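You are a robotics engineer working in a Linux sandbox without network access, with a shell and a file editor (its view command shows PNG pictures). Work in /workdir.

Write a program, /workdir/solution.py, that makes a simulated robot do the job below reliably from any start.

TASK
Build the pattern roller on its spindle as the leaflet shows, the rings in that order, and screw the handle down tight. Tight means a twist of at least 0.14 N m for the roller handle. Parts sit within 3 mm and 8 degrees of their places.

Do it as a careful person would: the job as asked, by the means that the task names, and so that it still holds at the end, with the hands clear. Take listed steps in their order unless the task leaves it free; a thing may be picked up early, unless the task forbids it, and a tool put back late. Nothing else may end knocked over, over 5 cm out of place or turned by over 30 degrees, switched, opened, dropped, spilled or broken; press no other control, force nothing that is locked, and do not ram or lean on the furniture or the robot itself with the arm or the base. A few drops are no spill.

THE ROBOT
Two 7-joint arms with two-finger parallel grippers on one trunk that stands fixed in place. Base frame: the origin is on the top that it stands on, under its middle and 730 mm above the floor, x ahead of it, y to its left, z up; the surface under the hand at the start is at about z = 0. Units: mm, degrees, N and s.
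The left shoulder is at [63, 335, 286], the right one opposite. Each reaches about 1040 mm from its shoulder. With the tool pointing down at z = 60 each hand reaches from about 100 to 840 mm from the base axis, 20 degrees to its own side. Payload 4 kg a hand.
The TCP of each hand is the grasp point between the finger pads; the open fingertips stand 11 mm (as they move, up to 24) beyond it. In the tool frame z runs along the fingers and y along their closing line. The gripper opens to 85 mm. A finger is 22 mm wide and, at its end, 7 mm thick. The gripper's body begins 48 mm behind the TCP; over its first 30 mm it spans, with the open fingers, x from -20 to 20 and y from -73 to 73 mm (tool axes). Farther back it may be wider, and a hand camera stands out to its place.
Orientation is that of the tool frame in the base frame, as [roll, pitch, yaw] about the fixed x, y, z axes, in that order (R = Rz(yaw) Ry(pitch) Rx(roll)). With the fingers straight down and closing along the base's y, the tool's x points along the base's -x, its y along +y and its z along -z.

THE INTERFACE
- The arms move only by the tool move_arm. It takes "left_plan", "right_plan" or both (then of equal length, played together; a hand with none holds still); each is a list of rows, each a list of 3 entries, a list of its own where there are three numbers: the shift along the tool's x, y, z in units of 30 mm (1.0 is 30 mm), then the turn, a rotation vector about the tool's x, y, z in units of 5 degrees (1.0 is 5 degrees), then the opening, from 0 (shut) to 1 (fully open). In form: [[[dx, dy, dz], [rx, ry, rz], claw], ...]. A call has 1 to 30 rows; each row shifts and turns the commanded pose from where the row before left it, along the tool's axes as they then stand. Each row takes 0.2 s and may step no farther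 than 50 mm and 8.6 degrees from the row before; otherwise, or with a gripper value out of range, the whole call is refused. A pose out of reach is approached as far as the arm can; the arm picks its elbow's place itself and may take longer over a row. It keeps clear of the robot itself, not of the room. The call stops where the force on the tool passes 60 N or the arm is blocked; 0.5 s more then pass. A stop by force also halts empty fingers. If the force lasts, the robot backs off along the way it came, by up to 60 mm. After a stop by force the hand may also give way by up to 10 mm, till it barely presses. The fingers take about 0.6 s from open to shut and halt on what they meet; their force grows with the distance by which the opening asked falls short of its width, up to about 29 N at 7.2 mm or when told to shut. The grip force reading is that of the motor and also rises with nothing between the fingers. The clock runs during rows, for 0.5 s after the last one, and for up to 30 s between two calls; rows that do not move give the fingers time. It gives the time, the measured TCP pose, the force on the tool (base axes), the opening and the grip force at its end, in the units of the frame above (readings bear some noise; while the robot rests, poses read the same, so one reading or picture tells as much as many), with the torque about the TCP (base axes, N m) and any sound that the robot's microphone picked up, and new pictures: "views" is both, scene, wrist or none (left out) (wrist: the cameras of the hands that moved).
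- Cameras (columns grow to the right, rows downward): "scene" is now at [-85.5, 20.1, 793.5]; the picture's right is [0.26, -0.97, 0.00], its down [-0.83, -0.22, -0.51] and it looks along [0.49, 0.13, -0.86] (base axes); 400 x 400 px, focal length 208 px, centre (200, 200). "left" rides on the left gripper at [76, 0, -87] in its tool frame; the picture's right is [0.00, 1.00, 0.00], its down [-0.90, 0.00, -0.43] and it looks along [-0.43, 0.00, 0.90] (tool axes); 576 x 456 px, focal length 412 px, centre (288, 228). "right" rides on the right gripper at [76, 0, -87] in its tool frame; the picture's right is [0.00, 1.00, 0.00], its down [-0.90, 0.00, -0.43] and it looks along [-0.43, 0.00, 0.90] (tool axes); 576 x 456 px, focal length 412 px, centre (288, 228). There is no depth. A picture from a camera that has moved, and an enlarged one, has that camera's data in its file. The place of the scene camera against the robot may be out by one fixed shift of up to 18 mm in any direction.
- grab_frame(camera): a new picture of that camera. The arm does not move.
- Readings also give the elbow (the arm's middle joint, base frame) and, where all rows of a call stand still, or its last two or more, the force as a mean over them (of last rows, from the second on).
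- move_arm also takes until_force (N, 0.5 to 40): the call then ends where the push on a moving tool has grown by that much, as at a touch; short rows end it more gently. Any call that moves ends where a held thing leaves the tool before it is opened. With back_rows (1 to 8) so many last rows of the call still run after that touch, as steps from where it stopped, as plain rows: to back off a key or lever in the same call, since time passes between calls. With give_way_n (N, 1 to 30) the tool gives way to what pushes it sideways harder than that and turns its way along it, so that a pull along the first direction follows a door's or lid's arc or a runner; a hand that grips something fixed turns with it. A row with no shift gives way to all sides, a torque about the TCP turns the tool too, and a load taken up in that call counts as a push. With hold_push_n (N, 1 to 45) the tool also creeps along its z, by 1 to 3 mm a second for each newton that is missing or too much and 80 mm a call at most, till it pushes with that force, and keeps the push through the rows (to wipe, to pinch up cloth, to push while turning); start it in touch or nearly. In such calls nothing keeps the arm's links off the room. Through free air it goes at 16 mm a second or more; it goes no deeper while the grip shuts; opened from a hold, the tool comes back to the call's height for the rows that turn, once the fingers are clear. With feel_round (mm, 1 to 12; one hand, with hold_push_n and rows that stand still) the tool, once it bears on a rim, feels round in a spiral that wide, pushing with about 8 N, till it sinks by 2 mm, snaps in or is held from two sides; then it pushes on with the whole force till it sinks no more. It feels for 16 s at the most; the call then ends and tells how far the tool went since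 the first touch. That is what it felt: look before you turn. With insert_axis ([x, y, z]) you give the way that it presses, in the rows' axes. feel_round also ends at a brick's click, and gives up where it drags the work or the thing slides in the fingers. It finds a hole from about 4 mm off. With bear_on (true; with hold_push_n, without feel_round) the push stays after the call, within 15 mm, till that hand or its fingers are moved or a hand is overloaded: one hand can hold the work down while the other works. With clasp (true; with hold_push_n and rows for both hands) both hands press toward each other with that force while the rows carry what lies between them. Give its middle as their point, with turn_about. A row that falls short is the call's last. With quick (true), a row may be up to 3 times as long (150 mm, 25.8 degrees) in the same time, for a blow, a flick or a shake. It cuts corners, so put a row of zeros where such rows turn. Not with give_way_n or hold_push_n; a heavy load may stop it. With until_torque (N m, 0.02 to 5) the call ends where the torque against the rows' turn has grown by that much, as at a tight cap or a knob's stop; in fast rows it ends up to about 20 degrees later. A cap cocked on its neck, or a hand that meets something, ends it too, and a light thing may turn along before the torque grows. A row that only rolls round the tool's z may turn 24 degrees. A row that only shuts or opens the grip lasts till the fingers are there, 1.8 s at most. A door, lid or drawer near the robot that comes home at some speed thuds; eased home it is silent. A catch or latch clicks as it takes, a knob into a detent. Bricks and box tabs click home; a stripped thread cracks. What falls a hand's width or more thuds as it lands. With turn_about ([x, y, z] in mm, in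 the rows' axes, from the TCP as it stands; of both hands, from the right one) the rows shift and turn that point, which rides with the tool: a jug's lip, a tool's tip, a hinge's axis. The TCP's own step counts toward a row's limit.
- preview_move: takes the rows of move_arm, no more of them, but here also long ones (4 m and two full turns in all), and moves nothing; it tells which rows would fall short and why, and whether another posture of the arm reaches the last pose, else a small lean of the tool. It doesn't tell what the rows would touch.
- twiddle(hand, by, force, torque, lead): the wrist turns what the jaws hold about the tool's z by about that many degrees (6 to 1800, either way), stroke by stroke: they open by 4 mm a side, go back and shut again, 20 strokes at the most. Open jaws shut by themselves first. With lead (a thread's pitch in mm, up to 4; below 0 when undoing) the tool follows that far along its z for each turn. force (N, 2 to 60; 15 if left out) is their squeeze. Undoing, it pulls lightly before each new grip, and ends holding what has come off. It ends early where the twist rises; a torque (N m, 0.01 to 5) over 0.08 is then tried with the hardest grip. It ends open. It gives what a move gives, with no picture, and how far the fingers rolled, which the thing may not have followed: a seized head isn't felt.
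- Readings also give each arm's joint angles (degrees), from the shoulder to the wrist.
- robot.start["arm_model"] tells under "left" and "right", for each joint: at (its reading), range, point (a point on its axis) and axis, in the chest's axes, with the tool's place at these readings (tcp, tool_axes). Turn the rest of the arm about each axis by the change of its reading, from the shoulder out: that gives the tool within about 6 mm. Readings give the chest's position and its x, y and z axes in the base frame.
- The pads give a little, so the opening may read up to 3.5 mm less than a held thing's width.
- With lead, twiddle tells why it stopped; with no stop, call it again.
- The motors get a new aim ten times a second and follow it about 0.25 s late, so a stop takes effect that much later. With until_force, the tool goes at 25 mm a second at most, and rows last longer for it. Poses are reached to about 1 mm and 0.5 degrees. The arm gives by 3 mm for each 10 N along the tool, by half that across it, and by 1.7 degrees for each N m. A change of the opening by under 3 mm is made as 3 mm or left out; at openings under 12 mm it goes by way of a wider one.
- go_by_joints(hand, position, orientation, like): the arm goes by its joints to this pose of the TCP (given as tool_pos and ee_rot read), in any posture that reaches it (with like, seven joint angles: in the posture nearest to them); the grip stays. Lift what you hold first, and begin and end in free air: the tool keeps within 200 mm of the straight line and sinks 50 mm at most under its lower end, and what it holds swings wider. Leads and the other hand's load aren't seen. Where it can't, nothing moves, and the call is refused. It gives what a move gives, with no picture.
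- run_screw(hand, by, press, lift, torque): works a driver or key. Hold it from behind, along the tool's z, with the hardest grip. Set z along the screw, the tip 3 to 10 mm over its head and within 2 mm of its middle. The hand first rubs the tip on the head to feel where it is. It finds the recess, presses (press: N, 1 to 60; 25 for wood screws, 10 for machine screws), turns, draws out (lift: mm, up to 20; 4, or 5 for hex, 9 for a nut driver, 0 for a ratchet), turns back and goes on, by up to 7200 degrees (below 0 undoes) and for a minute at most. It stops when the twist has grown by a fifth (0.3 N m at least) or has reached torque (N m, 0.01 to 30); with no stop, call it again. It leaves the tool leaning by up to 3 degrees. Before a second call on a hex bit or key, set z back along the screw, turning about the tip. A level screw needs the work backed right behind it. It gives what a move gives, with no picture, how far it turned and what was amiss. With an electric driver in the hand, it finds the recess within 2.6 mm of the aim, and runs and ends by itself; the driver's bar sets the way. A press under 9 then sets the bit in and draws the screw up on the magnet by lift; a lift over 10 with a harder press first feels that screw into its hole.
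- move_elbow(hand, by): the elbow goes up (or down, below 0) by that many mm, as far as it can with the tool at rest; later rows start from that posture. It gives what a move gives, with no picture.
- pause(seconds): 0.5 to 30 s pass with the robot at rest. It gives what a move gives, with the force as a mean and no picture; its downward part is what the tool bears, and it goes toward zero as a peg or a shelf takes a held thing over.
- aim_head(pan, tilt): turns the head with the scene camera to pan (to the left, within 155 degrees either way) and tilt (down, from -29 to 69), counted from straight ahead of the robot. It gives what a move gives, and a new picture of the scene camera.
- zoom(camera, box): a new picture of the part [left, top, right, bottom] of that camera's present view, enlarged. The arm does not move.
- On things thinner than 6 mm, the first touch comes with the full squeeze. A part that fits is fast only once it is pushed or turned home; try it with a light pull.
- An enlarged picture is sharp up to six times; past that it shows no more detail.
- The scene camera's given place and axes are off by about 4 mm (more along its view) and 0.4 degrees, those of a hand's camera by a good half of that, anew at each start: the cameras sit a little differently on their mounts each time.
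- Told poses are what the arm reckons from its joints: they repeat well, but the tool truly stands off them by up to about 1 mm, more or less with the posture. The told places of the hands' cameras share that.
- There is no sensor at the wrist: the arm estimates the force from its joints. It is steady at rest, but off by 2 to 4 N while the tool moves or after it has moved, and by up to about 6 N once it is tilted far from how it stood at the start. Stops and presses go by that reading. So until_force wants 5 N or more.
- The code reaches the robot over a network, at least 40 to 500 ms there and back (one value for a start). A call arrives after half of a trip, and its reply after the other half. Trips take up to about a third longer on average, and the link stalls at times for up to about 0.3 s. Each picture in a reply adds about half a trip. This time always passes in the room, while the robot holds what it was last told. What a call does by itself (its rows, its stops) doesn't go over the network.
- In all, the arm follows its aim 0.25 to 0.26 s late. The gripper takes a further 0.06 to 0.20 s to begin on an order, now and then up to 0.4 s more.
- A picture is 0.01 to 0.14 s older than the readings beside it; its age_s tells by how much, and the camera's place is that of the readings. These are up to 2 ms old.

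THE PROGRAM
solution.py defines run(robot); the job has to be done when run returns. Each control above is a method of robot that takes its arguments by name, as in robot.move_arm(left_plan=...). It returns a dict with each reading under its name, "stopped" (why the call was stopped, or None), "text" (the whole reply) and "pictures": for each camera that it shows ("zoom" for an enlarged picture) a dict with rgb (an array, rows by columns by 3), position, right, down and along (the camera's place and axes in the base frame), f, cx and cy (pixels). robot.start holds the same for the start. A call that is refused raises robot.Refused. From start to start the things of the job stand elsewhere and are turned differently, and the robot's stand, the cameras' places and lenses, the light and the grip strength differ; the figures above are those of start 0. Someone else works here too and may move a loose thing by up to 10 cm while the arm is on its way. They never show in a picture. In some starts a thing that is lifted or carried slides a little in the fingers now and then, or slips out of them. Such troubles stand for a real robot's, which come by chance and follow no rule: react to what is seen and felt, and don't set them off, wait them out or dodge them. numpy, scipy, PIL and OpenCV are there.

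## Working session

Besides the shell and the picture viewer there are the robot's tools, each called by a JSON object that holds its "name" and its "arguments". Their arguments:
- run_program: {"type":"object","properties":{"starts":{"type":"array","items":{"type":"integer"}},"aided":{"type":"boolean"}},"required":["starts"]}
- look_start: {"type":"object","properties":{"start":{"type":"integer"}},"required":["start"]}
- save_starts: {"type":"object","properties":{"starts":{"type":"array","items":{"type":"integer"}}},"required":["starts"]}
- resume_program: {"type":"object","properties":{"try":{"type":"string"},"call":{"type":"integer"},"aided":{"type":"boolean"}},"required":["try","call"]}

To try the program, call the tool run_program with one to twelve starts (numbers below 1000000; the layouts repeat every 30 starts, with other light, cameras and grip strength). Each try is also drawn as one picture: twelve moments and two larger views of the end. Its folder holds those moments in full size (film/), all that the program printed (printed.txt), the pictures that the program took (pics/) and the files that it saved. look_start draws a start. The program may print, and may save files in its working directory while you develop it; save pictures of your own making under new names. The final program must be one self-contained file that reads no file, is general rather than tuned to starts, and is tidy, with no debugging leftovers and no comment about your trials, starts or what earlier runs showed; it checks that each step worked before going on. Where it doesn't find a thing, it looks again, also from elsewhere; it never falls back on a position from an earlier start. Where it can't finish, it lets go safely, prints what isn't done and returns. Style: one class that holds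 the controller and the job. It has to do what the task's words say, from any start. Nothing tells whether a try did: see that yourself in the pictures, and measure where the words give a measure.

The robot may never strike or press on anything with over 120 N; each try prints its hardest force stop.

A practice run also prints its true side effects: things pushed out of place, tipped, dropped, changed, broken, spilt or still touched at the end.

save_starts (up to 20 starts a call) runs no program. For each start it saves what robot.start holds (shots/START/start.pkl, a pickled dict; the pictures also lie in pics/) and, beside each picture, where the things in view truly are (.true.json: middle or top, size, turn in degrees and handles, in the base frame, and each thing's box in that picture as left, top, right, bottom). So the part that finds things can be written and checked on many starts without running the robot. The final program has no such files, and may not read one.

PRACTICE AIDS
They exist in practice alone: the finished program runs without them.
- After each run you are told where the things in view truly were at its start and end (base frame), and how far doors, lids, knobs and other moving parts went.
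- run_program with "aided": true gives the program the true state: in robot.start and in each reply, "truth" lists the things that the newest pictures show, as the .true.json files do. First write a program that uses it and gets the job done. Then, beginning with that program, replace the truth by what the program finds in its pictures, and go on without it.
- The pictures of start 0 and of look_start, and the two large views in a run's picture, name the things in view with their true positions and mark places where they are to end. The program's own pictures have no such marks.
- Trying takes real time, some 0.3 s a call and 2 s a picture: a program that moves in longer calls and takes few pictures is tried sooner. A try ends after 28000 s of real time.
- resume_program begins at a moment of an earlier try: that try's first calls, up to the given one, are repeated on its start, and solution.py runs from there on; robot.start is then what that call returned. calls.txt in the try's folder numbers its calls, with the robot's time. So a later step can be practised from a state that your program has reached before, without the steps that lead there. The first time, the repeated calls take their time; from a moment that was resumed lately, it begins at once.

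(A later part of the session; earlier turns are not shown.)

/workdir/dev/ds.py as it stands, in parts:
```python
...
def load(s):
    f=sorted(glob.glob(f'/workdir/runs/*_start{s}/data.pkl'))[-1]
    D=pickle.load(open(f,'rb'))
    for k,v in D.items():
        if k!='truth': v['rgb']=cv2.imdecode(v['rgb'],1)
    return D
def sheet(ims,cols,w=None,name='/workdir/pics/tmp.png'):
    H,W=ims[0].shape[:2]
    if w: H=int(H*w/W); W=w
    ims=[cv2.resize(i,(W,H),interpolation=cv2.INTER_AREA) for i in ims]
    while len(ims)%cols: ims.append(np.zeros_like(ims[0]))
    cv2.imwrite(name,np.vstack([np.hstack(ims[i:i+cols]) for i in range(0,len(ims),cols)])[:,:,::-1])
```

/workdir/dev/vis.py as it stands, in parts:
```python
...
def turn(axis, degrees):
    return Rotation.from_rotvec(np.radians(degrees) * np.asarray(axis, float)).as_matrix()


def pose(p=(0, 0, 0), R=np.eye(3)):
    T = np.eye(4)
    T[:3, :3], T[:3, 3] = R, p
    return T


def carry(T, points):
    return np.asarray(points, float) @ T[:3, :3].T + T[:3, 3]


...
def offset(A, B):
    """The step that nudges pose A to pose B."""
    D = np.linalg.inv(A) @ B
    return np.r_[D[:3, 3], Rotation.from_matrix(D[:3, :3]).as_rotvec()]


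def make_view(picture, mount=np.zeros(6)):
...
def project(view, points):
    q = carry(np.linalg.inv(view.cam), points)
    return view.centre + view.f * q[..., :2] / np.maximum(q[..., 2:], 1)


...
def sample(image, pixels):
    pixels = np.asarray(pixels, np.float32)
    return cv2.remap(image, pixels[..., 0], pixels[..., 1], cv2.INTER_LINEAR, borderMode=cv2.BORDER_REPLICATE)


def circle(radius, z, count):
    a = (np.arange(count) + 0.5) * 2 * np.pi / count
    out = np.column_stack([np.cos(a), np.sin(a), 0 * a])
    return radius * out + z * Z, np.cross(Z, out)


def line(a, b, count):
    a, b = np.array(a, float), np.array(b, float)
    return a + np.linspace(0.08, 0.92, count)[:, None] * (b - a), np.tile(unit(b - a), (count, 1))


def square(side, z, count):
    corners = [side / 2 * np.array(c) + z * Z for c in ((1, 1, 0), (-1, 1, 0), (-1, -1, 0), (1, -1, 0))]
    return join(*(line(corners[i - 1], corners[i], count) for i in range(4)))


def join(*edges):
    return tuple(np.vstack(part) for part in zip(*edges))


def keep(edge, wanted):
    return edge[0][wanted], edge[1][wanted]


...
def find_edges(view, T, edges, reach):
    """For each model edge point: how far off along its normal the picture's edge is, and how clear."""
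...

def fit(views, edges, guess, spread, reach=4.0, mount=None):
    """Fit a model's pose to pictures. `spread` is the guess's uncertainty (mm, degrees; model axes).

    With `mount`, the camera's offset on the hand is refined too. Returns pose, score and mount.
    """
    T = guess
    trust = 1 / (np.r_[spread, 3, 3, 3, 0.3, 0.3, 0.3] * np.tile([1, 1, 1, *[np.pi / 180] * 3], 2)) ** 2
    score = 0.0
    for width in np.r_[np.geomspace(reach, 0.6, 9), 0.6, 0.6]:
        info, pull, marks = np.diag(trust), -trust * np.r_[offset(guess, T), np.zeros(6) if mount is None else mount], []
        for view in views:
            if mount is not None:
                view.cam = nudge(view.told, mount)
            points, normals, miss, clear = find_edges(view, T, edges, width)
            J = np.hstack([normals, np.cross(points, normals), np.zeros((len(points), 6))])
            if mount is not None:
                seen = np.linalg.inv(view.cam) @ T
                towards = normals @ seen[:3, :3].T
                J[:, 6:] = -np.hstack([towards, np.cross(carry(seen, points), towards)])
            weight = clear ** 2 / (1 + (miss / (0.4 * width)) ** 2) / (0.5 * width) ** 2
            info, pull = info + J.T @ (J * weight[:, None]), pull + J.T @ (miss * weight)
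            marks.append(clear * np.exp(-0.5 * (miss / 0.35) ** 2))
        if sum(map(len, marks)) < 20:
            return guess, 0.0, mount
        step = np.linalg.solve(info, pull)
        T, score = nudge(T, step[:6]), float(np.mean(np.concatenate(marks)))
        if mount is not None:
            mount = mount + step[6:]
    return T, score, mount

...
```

View /workdir/pics/tmp.png

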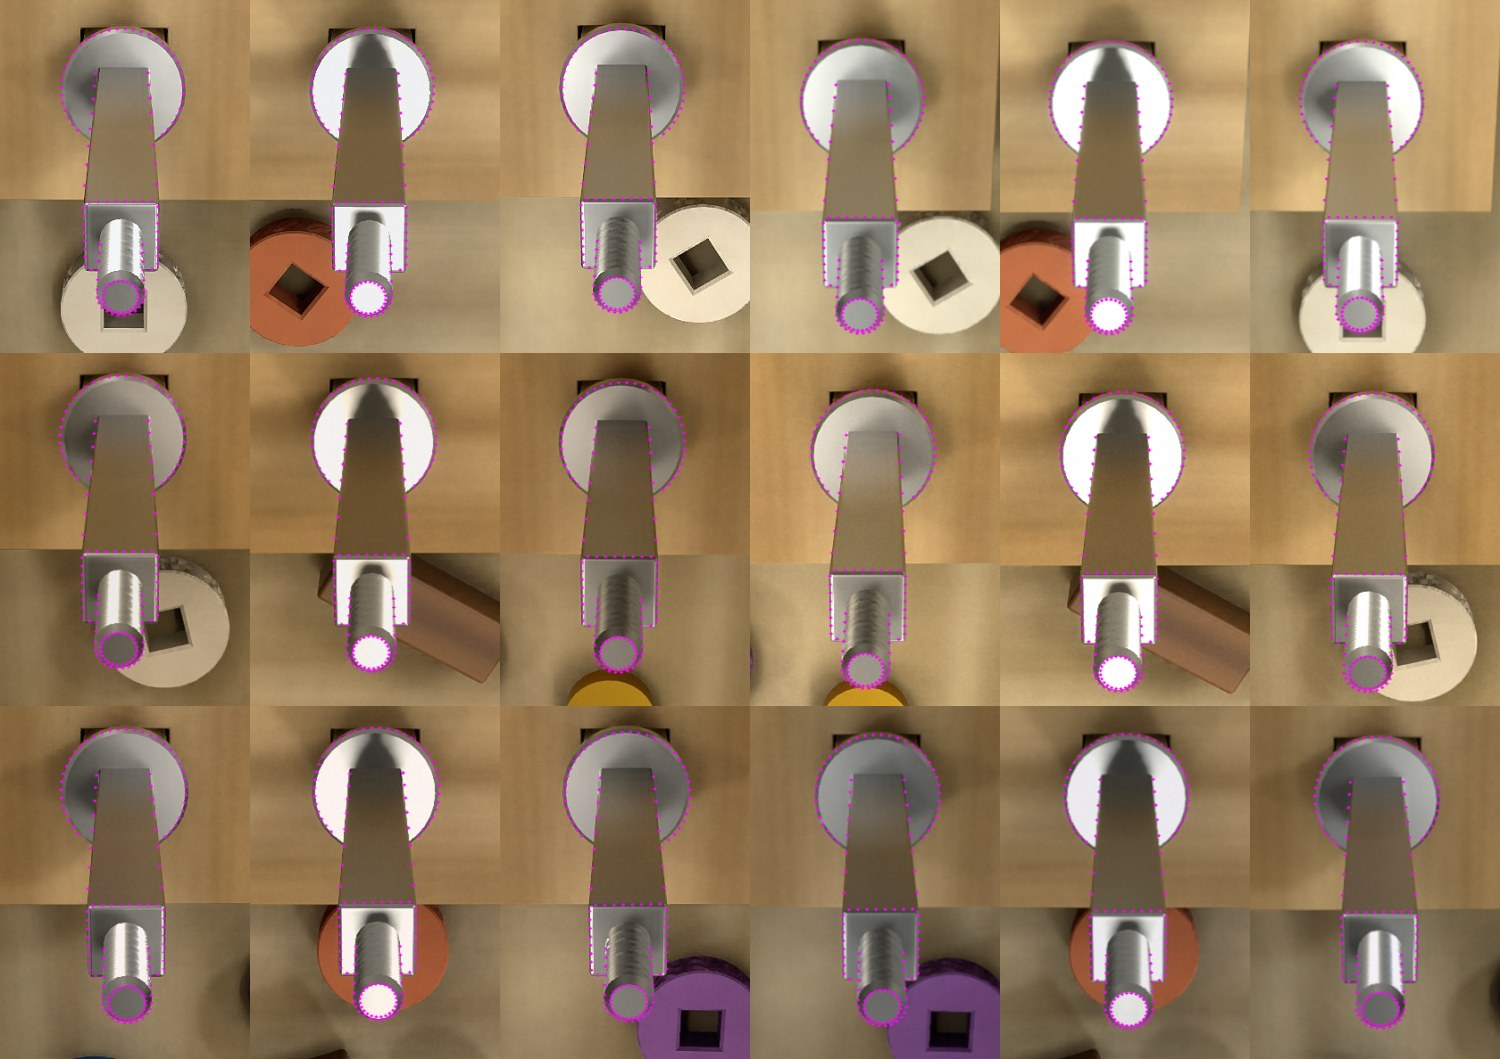

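```bash
cd /workdir/dev && cat > t2.py <<'E'
from vis import *; from ds import *
from scipy.optimize import least_squares
names='tip_r stud_r stud_z bar_w bar_z long_w fl_r fl_z block_w'.split()
x0=np.array([3,4,225,14,197.8,14,17,90.6,80.])
def groups(x,eye):
    tr,sr,sz,bw,bz,lw,fr,fz,blw=x
    side=np.array([-eye[1],eye[0],0])/np.hypot(*eye[:2]); front=np.array([eye[0],eye[1],0])/np.hypot(*eye[:2])
    base=circle(sr,sz-1,24)
    def hidden(e,r,z0,z1):
        p=e[0]; hid=np.zeros(len(p),bool)
        for z in np.linspace(z0,z1,30):
            q=p+(eye-p)*((z-p[:,2:])/(eye[2]-p[:,2:])); hid|=(np.hypot(q[:,0],q[:,1])<r)&(z>p[:,2])
        return ~hid
    E=[circle(tr,sz,24),keep(base,base[0]@front<0)]
    for s in(-1,1): E.append(line(sr*s*side+200*Z,sr*s*side+224*Z,6))
    E.append(keep(square(bw,bz,8),hidden(square(14,198,8),4.5,198,225)))
    for c in ((1,1),(1,-1),(-1,1),(-1,-1)):
        if eye[0]*c[0]>20 or eye[1]*c[1]>20: E.append(line([c[0]*lw/2,c[1]*lw/2,93],[c[0]*lw/2,c[1]*lw/2,197],8))
    E.append(keep(circle(fr,fz,48),hidden(circle(17,91,48),9.5,91,198)))
    E.append(keep(square(blw,67,10),hidden(square(80,67,10),12,91,225)))
    return E
sets=[]
for s in [30,32,37,40,41,42,44,50,53]:
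    D=load(s); sp=np.array([t for t in D['truth'] if t['name']=='roller spindle'][0]['centre'])*[1,1,0]
    for h in('left','right'): sets.append(([make_view(D[f'sp_{h}_{k}']) for k in range(3)],sp))
x=x0.copy()
for it in range(4):
    obs=[]
    for V,sp in sets:
        T,sc,m=fit(V,lambda e:join(*groups(x,e)),pose(sp),[3,3,.5,1,1,3],reach=4,mount=np.zeros(6))
        rows=[]
        for v in V:
            eye=carry(np.linalg.inv(T),v.cam[:3,3])
            e0=join(*groups(x,eye)); at=project(v,carry(T,e0[0])); seen=np.all((at>2)&(at<np.array([576,456])-3),axis=1)
            p,n,miss,cl=find_edges(v,T,lambda e:e0,0.6)
            Jx=np.column_stack([np.sum((join(*groups(x+1e-3*d,eye))[0]-e0[0])[seen]*n,1)/1e-3 for d in np.eye(len(x))])
            S=np.linalg.inv(v.cam)@T; tw=n@S[:3,:3].T
            J=np.hstack([n,np.cross(p,n),-tw,-np.cross(carry(S,p),tw)])
            w=cl/np.sqrt(1+(miss/.24)**2)/.3
            rows.append((J*w[:,None],Jx*w[:,None],miss*w))
        obs.append((np.vstack([r[0] for r in rows]),np.vstack([r[1] for r in rows]),np.concatenate([r[2] for r in rows]),np.r_[offset(pose(sp),T),m],sc))
    N=len(obs); K=len(x); A=np.zeros((12*N+K,)*2); b=np.zeros(12*N+K)
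    tr=1/np.r_[3,3,.6,.02,.02,.05,2,2,3,.004,.004,.004]**2
    for i,(J,Jx,r,cur,sc) in enumerate(obs):
        idx=np.r_[12*i:12*i+12,12*N:12*N+K]; F=np.hstack([J,Jx])
        A[np.ix_(idx,idx)]+=F.T@F; b[idx]+=F.T@r
        A[12*i:12*i+12,12*i:12*i+12]+=np.diag(tr); b[12*i:12*i+12]-=tr*cur
    px=1/np.array([1,1,.1,1,3,1,1,3,1])**2
    A[-K:,-K:]+=np.diag(px); b[-K:]-=px*(x-x0)
    x=x+np.linalg.solve(A,b)[-K:]
    M=np.array([o[3] for o in obs]); M[:,3:6]*=57.3; M[:,9:]*=57.3
    print(dict(zip(names,np.round(x,2).tolist())),'sc %.3f'%np.mean([o[4] for o in obs])); print('  mean',M.mean(0).round(2),'\n  sd',M.std(0).round(2))
v=sets[0][0][2]; cv2.imwrite('/workdir/pics/tmp.png',np.hstack([cv2.resize(sets[i][0][k].rgb[270:450,210:370,::-1],None,fx=3,fy=3,interpolation=cv2.INTER_CUBIC) for i,k in((0,2),(2,0),(14,1))]))
E
python3 t2.py
```

```text
{'tip_r': 3.03, 'stud_r': 3.87, 'stud_z': 225.01, 'bar_w': 13.62, 'bar_z': 198.36, 'long_w': 13.66, 'fl_r': 16.88, 'fl_z': 89.91, 'block_w': 79.53} sc 0.590
  mean [-0.24 -0.02 -0.04 -0.05  0.03  0.07  0.06 -0.96 -2.33 -0.27 -0.04 -0.02] 
  sd [0.46 0.63 0.07 0.07 0.05 0.14 1.18 1.28 2.7  0.11 0.16 0.08]
{'tip_r': 3.04, 'stud_r': 3.83, 'stud_z': 225.01, 'bar_w': 13.55, 'bar_z': 198.44, 'long_w': 13.6, 'fl_r': 16.88, 'fl_z': 89.57, 'block_w': 79.52} sc 0.623
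  mean [-0.23  0.02  0.   -0.04  0.03  0.07  0.09 -0.18  0.05 -0.04 -0.04 -0.03] 
  sd [0.45 0.66 0.07 0.07 0.05 0.14 1.16 1.29 2.69 0.11 0.16 0.08]
{'tip_r': 3.04, 'stud_r': 3.81, 'stud_z': 225.01, 'bar_w': 13.51, 'bar_z': 198.47, 'long_w': 13.57, 'fl_r': 16.89, 'fl_z': 89.2, 'block_w': 79.51} sc 0.625
  mean [-0.24  0.06  0.01 -0.03  0.03  0.06  0.12 -0.16  0.21 -0.03 -0.05 -0.03] 
  sd [0.45 0.66 0.07 0.07 0.05 0.15 1.16 1.28 2.67 0.1  0.16 0.08]
{'tip_r': 3.04, 'stud_r': 3.8, 'stud_z': 225.01, 'bar_w': 13.5, 'bar_z': 198.43, 'long_w': 13.57, 'fl_r': 16.9, 'fl_z': 88.73, 'block_w': 79.53} sc 0.627
  mean [-0.24  0.06  0.01 -0.03  0.03  0.06  0.13 -0.12  0.34 -0.02 -0.05 -0.03] 
  sd [0.45 0.66 0.07 0.07 0.05 0.15 1.15 1.28 2.65 0.1  0.16 0.08]
```

View /workdir/pics/tmp.png

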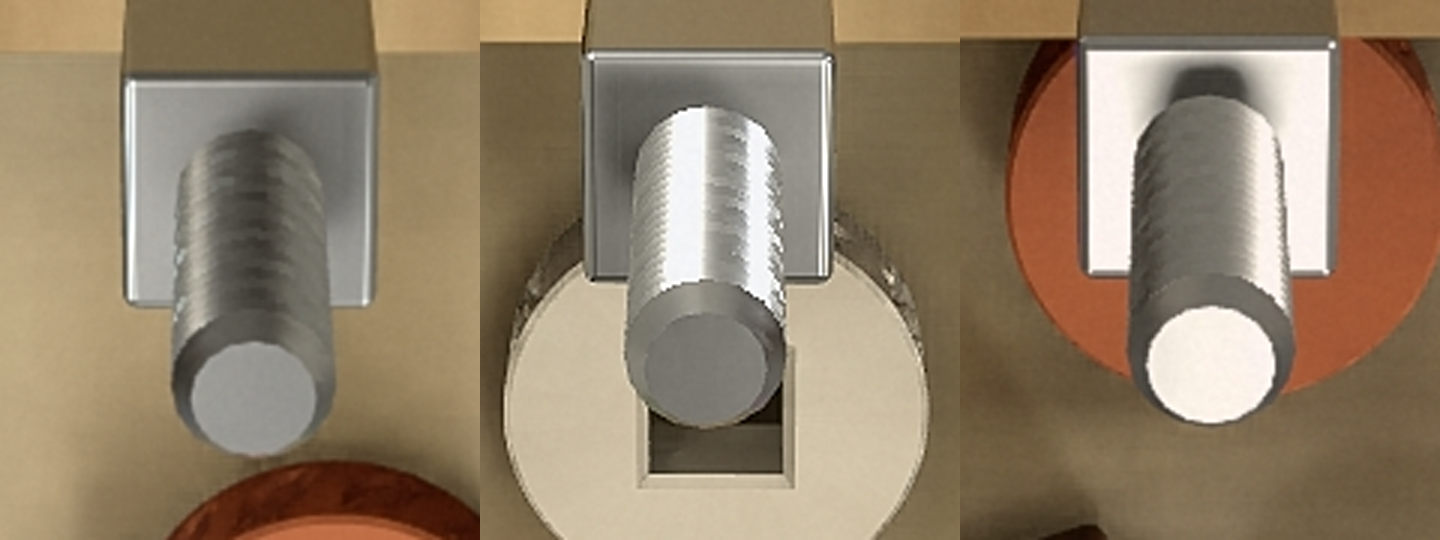

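```bash
cd /workdir/dev
cat > t3.py <<'E'
from vis import *; from ds import *
import json,collections
np.set_printoptions(precision=2,suppress=True,linewidth=200)
def wood(v):
    t=v.tone; m=(t[...,1]<-0.17)&(t[...,1]>-0.5)&(t[...,0]>0)&(t[...,0]<0.28)&(t[...,2]>3.8)
    return np.median(t[m],axis=0),m.mean()
st=collections.defaultdict(list)
def add(v,ref,things):
    for t in things:
        n=t['name'].split()[0] if t['name']!='roller handle' else 'handle'
        if n not in('blue','leaf','daisy','wave','green','brass','handle') or (t['tilt']>5 and n!='handle'): continue
        c=np.array(t['centre'],float)
        if n=='handle': P=c+[0,0,12]+circle(3,0,8)[0]
        else: P=c+circle(t['size'][0]*.36,t['size'][2]/2,16)[0]
        u=project(v,P)
        if (u<3).any() or (u[:,0]>572).any() or (u[:,1]>290).any(): continue
        st[n].append(np.median(sample(v.tone,u[None])[0],axis=0)-ref)
for s in [30,32,37,40,41,42,44,50,53]:
    D=load(s); out=[]
    for h in('left','right'):
        v=make_view(D['survey_'+h]); ref,_=wood(v); add(v,ref,D['truth'])
        out.append(ref)
        for k in D:
            if k.startswith('part_'+h):
                w=make_view(D[k]); add(w,ref,[D[k]['truth']]); r,fr=wood(w)
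                if fr>.3: out.append((r-ref)[2:])
    print(s,*out)
for s in range(30):
    S=pickle.load(open(f'../shots/{s}/start.pkl','rb'))
    for h in('left','right'):
        v=make_view(S['pictures'][h]); ref,fr=wood(v)
        if fr>.05: add(v,ref,json.load(open(f'../shots/{s}/pics/000_{h}.true.json'))['things'])
for n,a in st.items(): print(n,len(a),*np.percentile(a,[2,50,98],axis=0).T)
E
python3 t3.py
```

```text
30 [ 0.12 -0.27  4.82] [-0.07] [-0.02] [-0.06] [-0.03] [ 0.12 -0.26  4.54] [0.01]
32 [ 0.12 -0.27  5.03] [-0.28] [-0.13] [-0.22] [ 0.11 -0.27  4.95] [0.13] [-0.05]
37 [ 0.16 -0.31  4.97] [-0.12] [ 0.17 -0.31  4.91] [0.18] [-0.] [-0.07] [-0.06]
40 [ 0.17 -0.33  4.8 ] [-0.01] [-0.13] [ 0.15 -0.33  4.92] [0.07] [-0.09] [0.09] [-0.15]
41 [ 0.14 -0.27  5.03] [-0.02] [-0.08] [-0.12] [ 0.14 -0.28  5.17] [0.07] [-0.15]
42 [ 0.09 -0.23  5.18] [-0.09] [-0.07] [-0.37] [ 0.11 -0.26  5.1 ] [-0.04]
44 [ 0.15 -0.29  5.05] [-0.1] [-0.14] [ 0.19 -0.33  4.97] [0.09] [-0.01]
50 [ 0.15 -0.29  4.71] [-0.05] [-0.07] [ 0.12 -0.27  4.64] [0.03] [0.04]
53 [ 0.14 -0.26  4.95] [-0.1] [-0.2] [ 0.14 -0.27  5.02] [0.1] [-0.1] [0.12]
daisy 67 [-0.15 -0.06 -0.05] [0.12 0.14 0.18] [-0.01  0.4   0.54]
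wave 63 [0.23 0.25 0.29] [0.65 0.72 0.79] [-0.09  0.03  0.16]
leaf 61 [0.38 0.41 0.43] [-0.18 -0.15 -0.11] [-0.29 -0.18 -0.03]
blue 42 [-0.87 -0.69 -0.5 ] [0.51 0.57 0.63] [-0.45 -0.29  0.05]
brass 41 [-0.14  0.13  0.18] [-1.35 -1.07 -0.11] [-0.89 -0.47  0.53]
handle 65 [0.08 0.16 0.26] [-0.18  0.    0.09] [-0.79 -0.48 -0.23]
green 102 [-0.71 -0.61 -0.52] [-0.47 -0.36 -0.24] [-0.48 -0.29 -0.06]
```

```bash
cd /workdir/dev && cat > vis2.py <<'E'
from vis import *

Kind = namedtuple("Kind", "name width height low high")
# Colour limits are (red/green, blue/green, brightness) as logarithms, relative to the board's wood.
BLUE = Kind("blue guide ring", 58, 10, (-3, 0.33, -1.5), (-0.33, 3, 3))
GREEN = Kind("green guide ring", 52, 10, (-3, -3, -1.5), (-0.3, 0.05, 3))
LEAF = Kind("leaf pattern ring", 46, 15, (0.32, -0.4, -1.5), (3, 0.15, 3))
WAVE = Kind("wave pattern ring", 46, 15, (0.1, 0.42, -1.5), (3, 3, 3))
DAISY = Kind("daisy pattern ring", 46, 15, (-0.2, 0.06, -0.3), (0.03, 0.25, 3))
COLLAR = Kind("brass collar", 34, 10, (-0.25, -3, -1.5), (0.32, -0.42, 3))
HANDLE = Kind("roller handle", 24, 68, (0.06, -0.24, -1.5), (0.32, 0.2, -0.1))
KINDS = (BLUE, GREEN, LEAF, WAVE, DAISY, COLLAR, HANDLE)

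BOARD = (280, 440, 12)
BLOCK = (80, 80, 67)
CELL = 2.0
GRID = np.stack(np.meshgrid(np.arange(0, 760, CELL), np.arange(-560, 620, CELL), indexing="ij"), axis=-1)


def disc(radius):
    size = 2 * int(radius / CELL) + 1
    return cv2.getStructuringElement(cv2.MORPH_ELLIPSE, (size, size))


def grid_pixels(view, z):
    return project(view, np.insert(GRID, 2, z, axis=2))


def from_above(view, image, z):
    """`image`, which is aligned with the view, laid out on the floor plan at height z."""
    pixels = grid_pixels(view, z).astype(np.float32)
    return cv2.remap(image.astype(np.uint8), pixels[..., 0], pixels[..., 1], cv2.INTER_NEAREST)


def outline(view, points):
    mask = np.zeros(view.tone.shape[:2], np.uint8)
    cv2.fillConvexPoly(mask, cv2.convexHull(np.clip(project(view, points), -1e4, 1e4).round().astype(np.int32)), 1)
    return mask > 0


def corners(size):
    return np.array([[x, y, z] for x in (-.5, .5) for y in (-.5, .5) for z in (0, 1)]) * size


def within(tone, low, high):
    return np.all((tone > low) & (tone < high), axis=-1)


def coloured(tone, kind):
    mask = within(tone, kind.low, kind.high)
    if kind is COLLAR:
        mask |= within(tone, (-0.25, -3, 0.3), (0.0, -0.04, 3))
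    return mask


def find_board(views):
    wood = sum(from_above(v, within(v.tone, (0, -0.5, 3.8), (0.28, -0.16, 9)), BOARD[2]) for v in views)
    wood = cv2.morphologyEx(np.uint8(wood > 0), cv2.MORPH_CLOSE, disc(3))
    wood = cv2.morphologyEx(np.uint8(ndimage.binary_fill_holes(wood)), cv2.MORPH_OPEN, disc(16))
    labels, count = ndimage.label(wood)
    for label in range(1, count + 1):
        middle, size, angle = cv2.minAreaRect(GRID[labels == label].astype(np.float32))
        if np.allclose(sorted(size), BOARD[:2], atol=25):
            return pose((*middle, 0), turn(Z, (angle + 90 * (size[0] > size[1]) + 90) % 180 - 90))
    return None


def wood_tone(view, board):
    seen = outline(view, carry(board, corners(np.multiply(BOARD, 0.95))))
    return np.median(view.tone[seen & (view.tone[..., 2] > 3.8)], axis=0)


def find_leaflet(views, board):
    """The leaflet's foot line, which faces the board, as a pose and a half width."""
    paper = sum(from_above(v, within(v.tone - v.wood, (-0.2, 0.05, -0.12), (0.05, 0.24, 3)), 0) for v in views)
    paper = cv2.morphologyEx(np.uint8(paper > 0), cv2.MORPH_CLOSE, disc(6))
    paper = cv2.morphologyEx(np.uint8(ndimage.binary_fill_holes(paper)), cv2.MORPH_OPEN, np.ones((31, 31)))
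    behind = GRID[..., 0] - board[0, 3] - BOARD[0] / 2
    paper = (paper > 0) & (behind > 0) & (behind < 130) & (GRID[..., 1] > -480)
    columns = np.flatnonzero(paper.any(axis=0))
    if len(columns) < 40:
        return None
    x, y = GRID[paper.argmax(axis=0)[columns], columns].T
    slope = np.median((x[30:] - x[:-30]) / (y[30:] - y[:-30]))
    start = np.median(x - slope * y)
    y = y[abs(x - slope * y - start) < 25]
    middle = (y.min() + y.max()) / 2
    return pose((start + slope * middle, middle, 0), turn(Z, -np.degrees(slope))), np.ptp(y) / 2


def part_masks(view, hidden):
    """Floor plans of each kind's colour."""
    tone = view.tone - view.wood
    shade = cv2.medianBlur(np.uint8(np.clip(cv2.resize(tone[..., 2], None, fx=.25, fy=.25) * 60 + 128, 0, 255)), 41)
    lit = tone[..., 2] > (cv2.resize(shade, tone.shape[1::-1]) - 128.0) / 60 + 0.14
    return {kind: from_above(view, coloured(tone, kind) & ~hidden & (lit if kind is DAISY else True), 22)
            for kind in KINDS}


def find_blobs(mask, kind):
    """(fill, middle, heading) of the patches in a floor plan that may be such a part, best first."""
    mask = cv2.morphologyEx(mask, cv2.MORPH_OPEN, disc(3))
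    radius = 30 if kind is HANDLE else kind.width / 2
    area = kind.width * kind.height if kind is HANDLE else 0.87 * np.pi * radius ** 2
    found = []
    for _ in range(6):
        fill = cv2.filter2D(mask.astype(np.float32), -1, disc(radius).astype(np.float32)) * CELL ** 2 / area
        peak = np.unravel_index(fill.argmax(), fill.shape)
        if fill[peak] < 0.3:
            break
        near = (np.linalg.norm(GRID - GRID[peak], axis=2) < 1.5 * radius) & (mask > 0)
        spots = GRID[near]
        long = np.linalg.eigh(np.cov(spots.T))[1][:, 1]
        found.append((float(fill[peak]), spots.mean(axis=0), np.degrees(np.arctan2(long[1], long[0]))))
        mask[near] = 0
    return found
E
cat > t4.py <<'E'
from vis2 import *; from ds import *
import json
np.set_printoptions(precision=1,suppress=True,linewidth=200)
def test(tag,pics,things,show=False):
    V=[make_view(p) for p in pics]; b=find_board(V)
    if b is None: print(tag,'no board'); return
    tb=[t for t in things if 'spindle' in t['name']]
    for v in V: v.wood=wood_tone(v,b)
    L=find_leaflet(V,b); tl=[t for t in things if 'leaflet' in t['name']]
    msg=f"{tag} board {b[:2,3]-tb[0]['centre'][:2] if tb else ''} {np.degrees(np.arctan2(b[1,0],b[0,0])):.1f} leaf "
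    if L and tl: msg+=f"dx {L[0][0,3]-tl[0]['centre'][0]:.0f} lo {L[0][1,3]-L[1]-tl[0]['centre'][1]:.0f} hi {L[0][1,3]+L[1]-tl[0]['centre'][1]:.0f} yaw {np.degrees(np.arctan2(L[0][1,0],L[0][0,0]))-tl[0]['yaw']-90:.0f}"
    else: msg+=str(L is not None)
    seen=set(); errs=[]
    for v in V:
        hid=outline(v,carry(b,corners((90,90,69))))|outline(v,carry(b,corners((26,26,228))))|outline(v,carry(b,corners((40,40,95))))
        if L: hid|=outline(v,carry(L[0],[[x,y,z] for x,z in((-3,0),(140,270)) for y in(-L[1]-12,L[1]+12)]))
        for k,m in part_masks(v,hid).items():
            for fill,c,hd in find_blobs(m,k):
                d=[(np.linalg.norm(c-t['centre'][:2]),tuple(t['centre'])) for t in things if t['name']==k.name]
                if d and min(d)[0]<16: seen.add(min(d)[1]); errs.append(min(d)[0])
                elif abs(c[1]+20)<480: msg+=f" FP({k.name[:8]} {fill:.2f} {c})"
    miss=[(t['name'][:8],t['centre']) for t in things if t['name'] in [k.name for k in KINDS] and tuple(t['centre']) not in seen]
    print(msg,'err %.1f'%max(errs),'miss',miss)
if __name__=='__main__':
  for s in [30,32,37,40,41,42,44,50,53]:
    D=load(s); test(s,[D['survey_left'],D['survey_right']],D['truth'])
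  for s in (51,54):
    pics=[]
    for f in sorted(glob.glob(f'../runs/017_start{s}/pics/00[1-9]_[lr]*.json')):
        p=json.load(open(f)); p['rgb']=cv2.imread(f[:-4]+'png')[:,:,::-1]; pics.append(p)
    test(s,pics,[t for c in('scene','left','right') for t in json.load(open(f'../shots/{s-30}/pics/000_{c}.true.json'))['things']])
E
time python3 t4.py
```

```text
30 board [-0.3 -0.1] 0.6 leaf dx -94 lo -221 hi 219 yaw -0 FP(daisy pa 1.11 [ 747.2 -276.3]) FP(daisy pa 0.72 [748.7 -28.2]) FP(daisy pa 0.54 [ 740.  -233.4]) FP(daisy pa 1.11 [747.8 -11.8]) err 6.1 miss []
32 board [ 5.5 -4. ] 0.6 leaf dx -121 lo -871 hi 211 yaw -3 err 11.7 miss []
37 board [0. 1.] 0.0 leaf dx -94 lo -220 hi 220 yaw 0 FP(daisy pa 1.11 [ 742.8 -281. ]) FP(daisy pa 0.57 [ 751.9 -196.5]) FP(daisy pa 0.38 [ 736.2 -244.1]) FP(daisy pa 1.05 [ 749.3 -484.9]) FP(daisy pa 0.89 [ 749.3 -435. ]) err 13.7 miss []
40 no board
41 board [-1. -1.] 0.0 leaf dx -100 lo -217 hi 217 yaw 0 FP(daisy pa 1.11 [ 746.7 -284.7]) FP(daisy pa 0.95 [749.1 -36.5]) FP(daisy pa 0.53 [ 742.4 -246.1]) FP(roller h 0.53 [446.6 -36.7]) FP(blue gui 0.44 [352.7 183.5]) FP(daisy pa 1.11 [743.6  -5.9]) FP(daisy pa 1.11 [ 747.5 -493.3]) FP(daisy pa 0.90 [ 747.8 -445.2]) FP(daisy pa 0.69 [744.   36.3]) err 11.9 miss []
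42 board [-1.  3.] 0.0 leaf dx -96 lo -720 hi 220 yaw 1 err 10.8 miss []
44 no board
50 board [8.4 3. ] 0.6 leaf dx -93 lo -219 hi 225 yaw 1 FP(daisy pa 1.11 [ 709.  -269.2]) FP(daisy pa 1.11 [ 746.6 -285.7]) FP(daisy pa 0.76 [ 739.8 -192.2]) FP(daisy pa 0.66 [ 698.3 -225.6]) FP(daisy pa 0.49 [ 708.4 -169.6]) FP(daisy pa 1.11 [ 703.3 -174.7]) FP(daisy pa 1.11 [ 706.8 -437.4]) FP(daisy pa 1.11 [ 738.6 -478.6]) FP(daisy pa 0.80 [598.3  10.2]) FP(daisy pa 0.61 [ 709.9 -137.1]) FP(roller h 0.32 [241.8 -69.3]) err 10.2 miss []
53 board [1. 0.] 0.0 leaf dx -100 lo -747 hi 217 yaw -3 err 14.8 miss []
51 board [1. 1.] 0.0 leaf dx -89 lo -624 hi 224 yaw -1 FP(daisy pa 1.11 [ 748.9 -479.5]) err 4.6 miss []
54 no board
real	0m7.655s
user	0m7.231s
sys	0m0.588s
```

```bash
cd /workdir/dev && cat > t5.py <<'E'
from vis2 import *; from ds import *
ims=[]
for s in (40,44,42):
    D=load(s)
    for h in('left','right'):
        v=make_view(D['survey_'+h]); im=v.rgb.copy(); ims.append(im)
        m=within(v.tone,(0,-0.5,3.8),(0.28,-0.16,9)); im=im.copy(); im[m]=(255,0,255); ims.append(im)
sheet(ims,4,360)
E
python3 t5.py
```

```text
(no output)
```

View /workdir/pics/tmp.png

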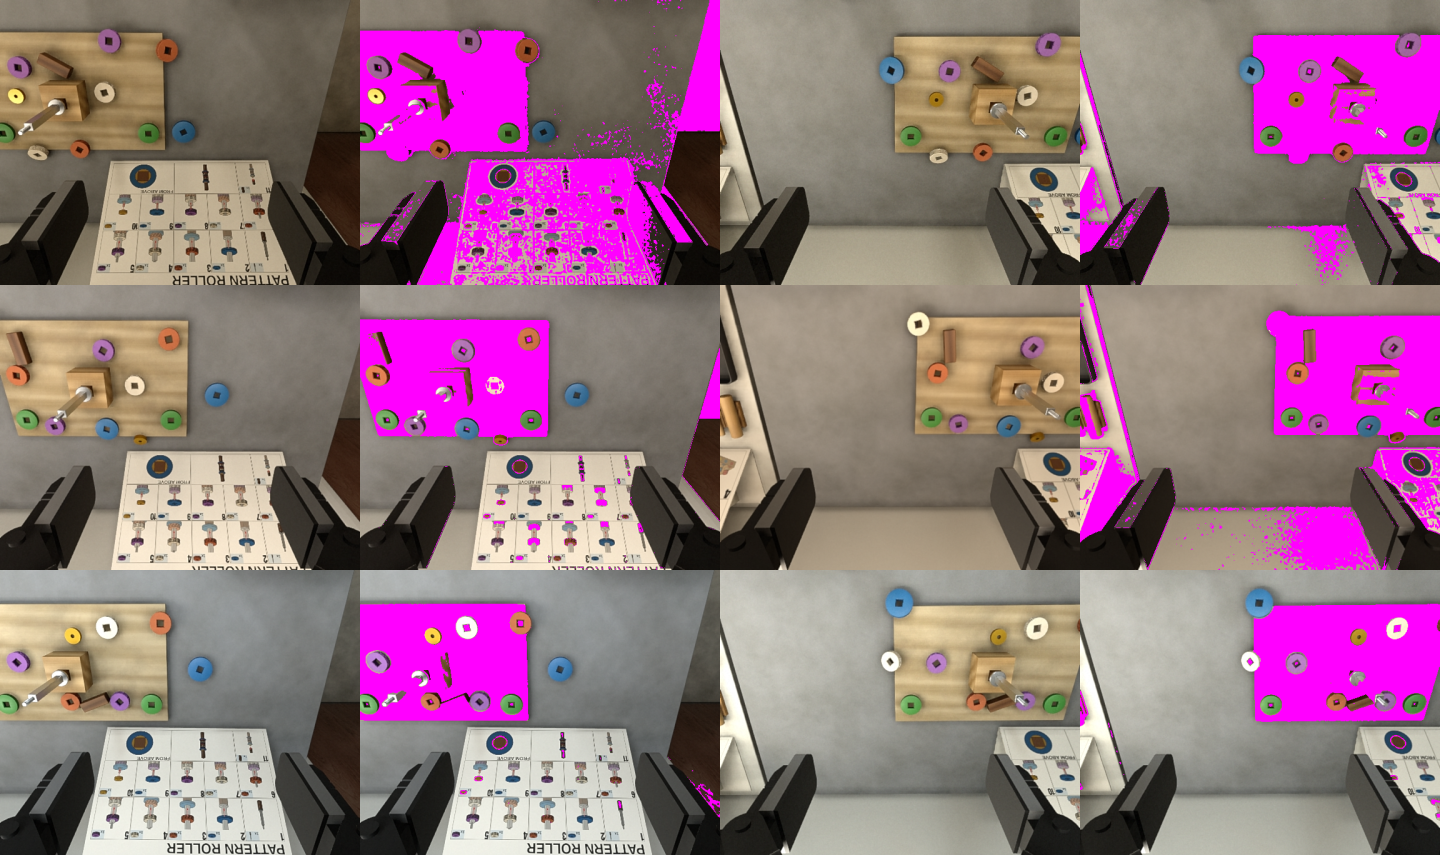

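```bash
cd /workdir/dev && python3 - <<'E'
s=open('vis2.py').read()
a=s.index('def find_board'); b=s.index('def part_masks')
new='''def best_match(plan, template, headings):
    """(score, pose) of the place and heading where the template suits a floor plan best."""
    size = int(np.hypot(*template.shape)) // 2 * 2 + 1
    best = (-np.inf, None)
    for heading in headings:
        M = cv2.getRotationMatrix2D((np.array(template.shape[::-1]) - 1) / 2, float(heading), 1)
        M[:, 2] += (size - np.array(template.shape[::-1])) / 2
        match = cv2.filter2D(plan, -1, cv2.warpAffine(template, M, (size, size)), borderType=cv2.BORDER_CONSTANT)
        peak = np.unravel_index(match.argmax(), match.shape)
        if match[peak] > best[0]:
            best = (match[peak], pose((*GRID[peak], 0), turn(Z, heading)))
    return best


def find_board(views):
    wood = np.zeros(GRID.shape[:2], np.float32)
    for view in views:
        blueness = from_above(view, view.tone[..., 1], BOARD[2], np.nan)
        seen = np.isfinite(blueness) & (GRID[..., 0] < 560) & (abs(GRID[..., 1]) < 480)
        wood[seen] += np.clip((np.percentile(blueness[seen], 80) - 0.17 - blueness[seen]) / 0.08, -1, 1)
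    inside = np.ones((int(BOARD[0] / CELL), int(BOARD[1] / CELL)), np.float32)
    score, board = best_match(np.clip(wood, -1, 1), np.pad(inside, 8, constant_values=-1) / inside.size, range(-88, 91, 4))
    if score < 0.5:
        return None
    rim = join(*(line(*corners(BOARD)[[i, j]], 30) for i, j in ((1, 3), (3, 7), (7, 5), (5, 1))))
    return fit(views, lambda eye: rim, board, (10, 10, .01, .01, .01, 5), reach=12, finest=3)[0]


def wood_tone(view, board):
    seen = outline(view, carry(board, corners(np.multiply(BOARD, 0.95))))
    return np.median(view.tone[seen & (view.tone[..., 2] > 3.8)], axis=0)


def find_leaflet(views, board):
    """Pose of the middle of the leaflet's foot, a long bright edge behind the board, or None."""
    rise = np.zeros(GRID.shape[:2], np.float32)
    for view in views:
        light = from_above(view, view.tone[..., 2], 0, np.nan)
        rise[3:-3] = np.fmax(rise[3:-3], np.minimum(light[6:] - light[:-6], 0.4))
    behind = GRID[..., 0] - board[0, 3] - BOARD[0] / 2
    foot = np.ones((5, int(LEAFLET[1] / CELL)), np.float32)
    score, leaflet = best_match(rise * ((behind > 8) & (behind < 160)), foot / foot.size, range(-15, 16))
    return leaflet if score > 0.15 else None


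'''
s=s[:a]+new+s[b:]
s=s.replace('''def from_above(view, image, z):''','''def from_above(view, image, z, unseen=0):''').replace("cv2.remap(image.astype(np.uint8), pixels[..., 0], pixels[..., 1], cv2.INTER_NEAREST)","cv2.remap(image.astype(np.float32), pixels[..., 0], pixels[..., 1], cv2.INTER_LINEAR, borderValue=unseen)")
s=s.replace("BLOCK = (80, 80, 67)\n","BLOCK = (80, 80, 67)\nLEAFLET = (135, 420, 265)\n")
s=s.replace("mask = cv2.morphologyEx(mask, cv2.MORPH_OPEN, disc(3))","mask = cv2.morphologyEx(np.uint8(mask > 0.5), cv2.MORPH_OPEN, disc(3))")
open('vis2.py','w').write(s)
s=open('vis.py').read()
s=s.replace("reach=4.0, mount=None):","reach=4.0, finest=0.6, mount=None):").replace("np.r_[np.geomspace(reach, 0.6, 9), 0.6, 0.6]","np.r_[np.geomspace(reach, finest, 9), finest, finest]").replace("(miss / 0.35) ** 2","(miss / (0.6 * finest)) ** 2")
open('vis.py','w').write(s)
s=open('t4.py').read()
a=s.index("    if L and tl"); b=s.index("    else: msg+=str")
s=s[:a]+'''    if L is not None and tl: msg+=f"{L[:2,3]-tl[0]['centre'][:2]} yaw {np.degrees(np.arctan2(L[1,0],L[0,0]))-tl[0]['yaw']-90:.0f}"\n'''+s[b:]
s=s.replace("if L: hid|=outline(v,carry(L[0],[[x,y,z] for x,z in((-3,0),(140,270)) for y in(-L[1]-12,L[1]+12)]))","if L is not None: hid|=outline(v,carry(L,[[x,y,z] for x,z in((-3,0),(140,270),(200,0)) for y in(-220,220)]))").replace("find_blobs(m,k)","find_blobs(m*(GRID[...,0]<b[0,3]+340),k)")
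open('t4.py','w').write(s)
E
time python3 t4.py
```

```text
30 board [-0.6 -0. ] 0.1 leaf [-94.  -1.] yaw 0 err 6.1 miss []
32 board [-0.1 -0.3] 0.1 leaf [-93.  -7.] yaw 0 err 13.8 miss []
37 board [-1.8  0.4] 0.1 leaf [-96.  -2.] yaw 0 err 13.8 miss []
40 board [ 1.  -0.4] 0.6 leaf [-94.  -1.] yaw -1 err 7.7 miss []
41 board [-0.1 -1.5] -0.0 leaf [-92.  -1.] yaw 0 FP(roller h 0.52 [446.6 -36.4]) FP(blue gui 0.43 [352.6 183.4]) err 11.9 miss []
42 board [-2.7  2.3] -0.3 leaf [-94.   6.] yaw 0 err 10.5 miss []
44 board [0.1 1.5] -0.1 leaf [-94.   3.] yaw 0 err 15.3 miss []
50 board [-1.6  0.1] 0.1 leaf [-95.   3.] yaw 0 err 8.4 miss []
53 board [ 0.5 -0.4] 0.1 leaf [-94.  -5.] yaw 0 err 14.8 miss []
51 board [-0.1  0.9] 0.3 leaf [-94.   2.] yaw 1 err 4.1 miss []
54 board [0.5 0.4] -0.0 leaf [-91.   9.] yaw 0 err 15.8 miss []
real	0m16.335s
user	0m16.047s
sys	0m0.596s
```

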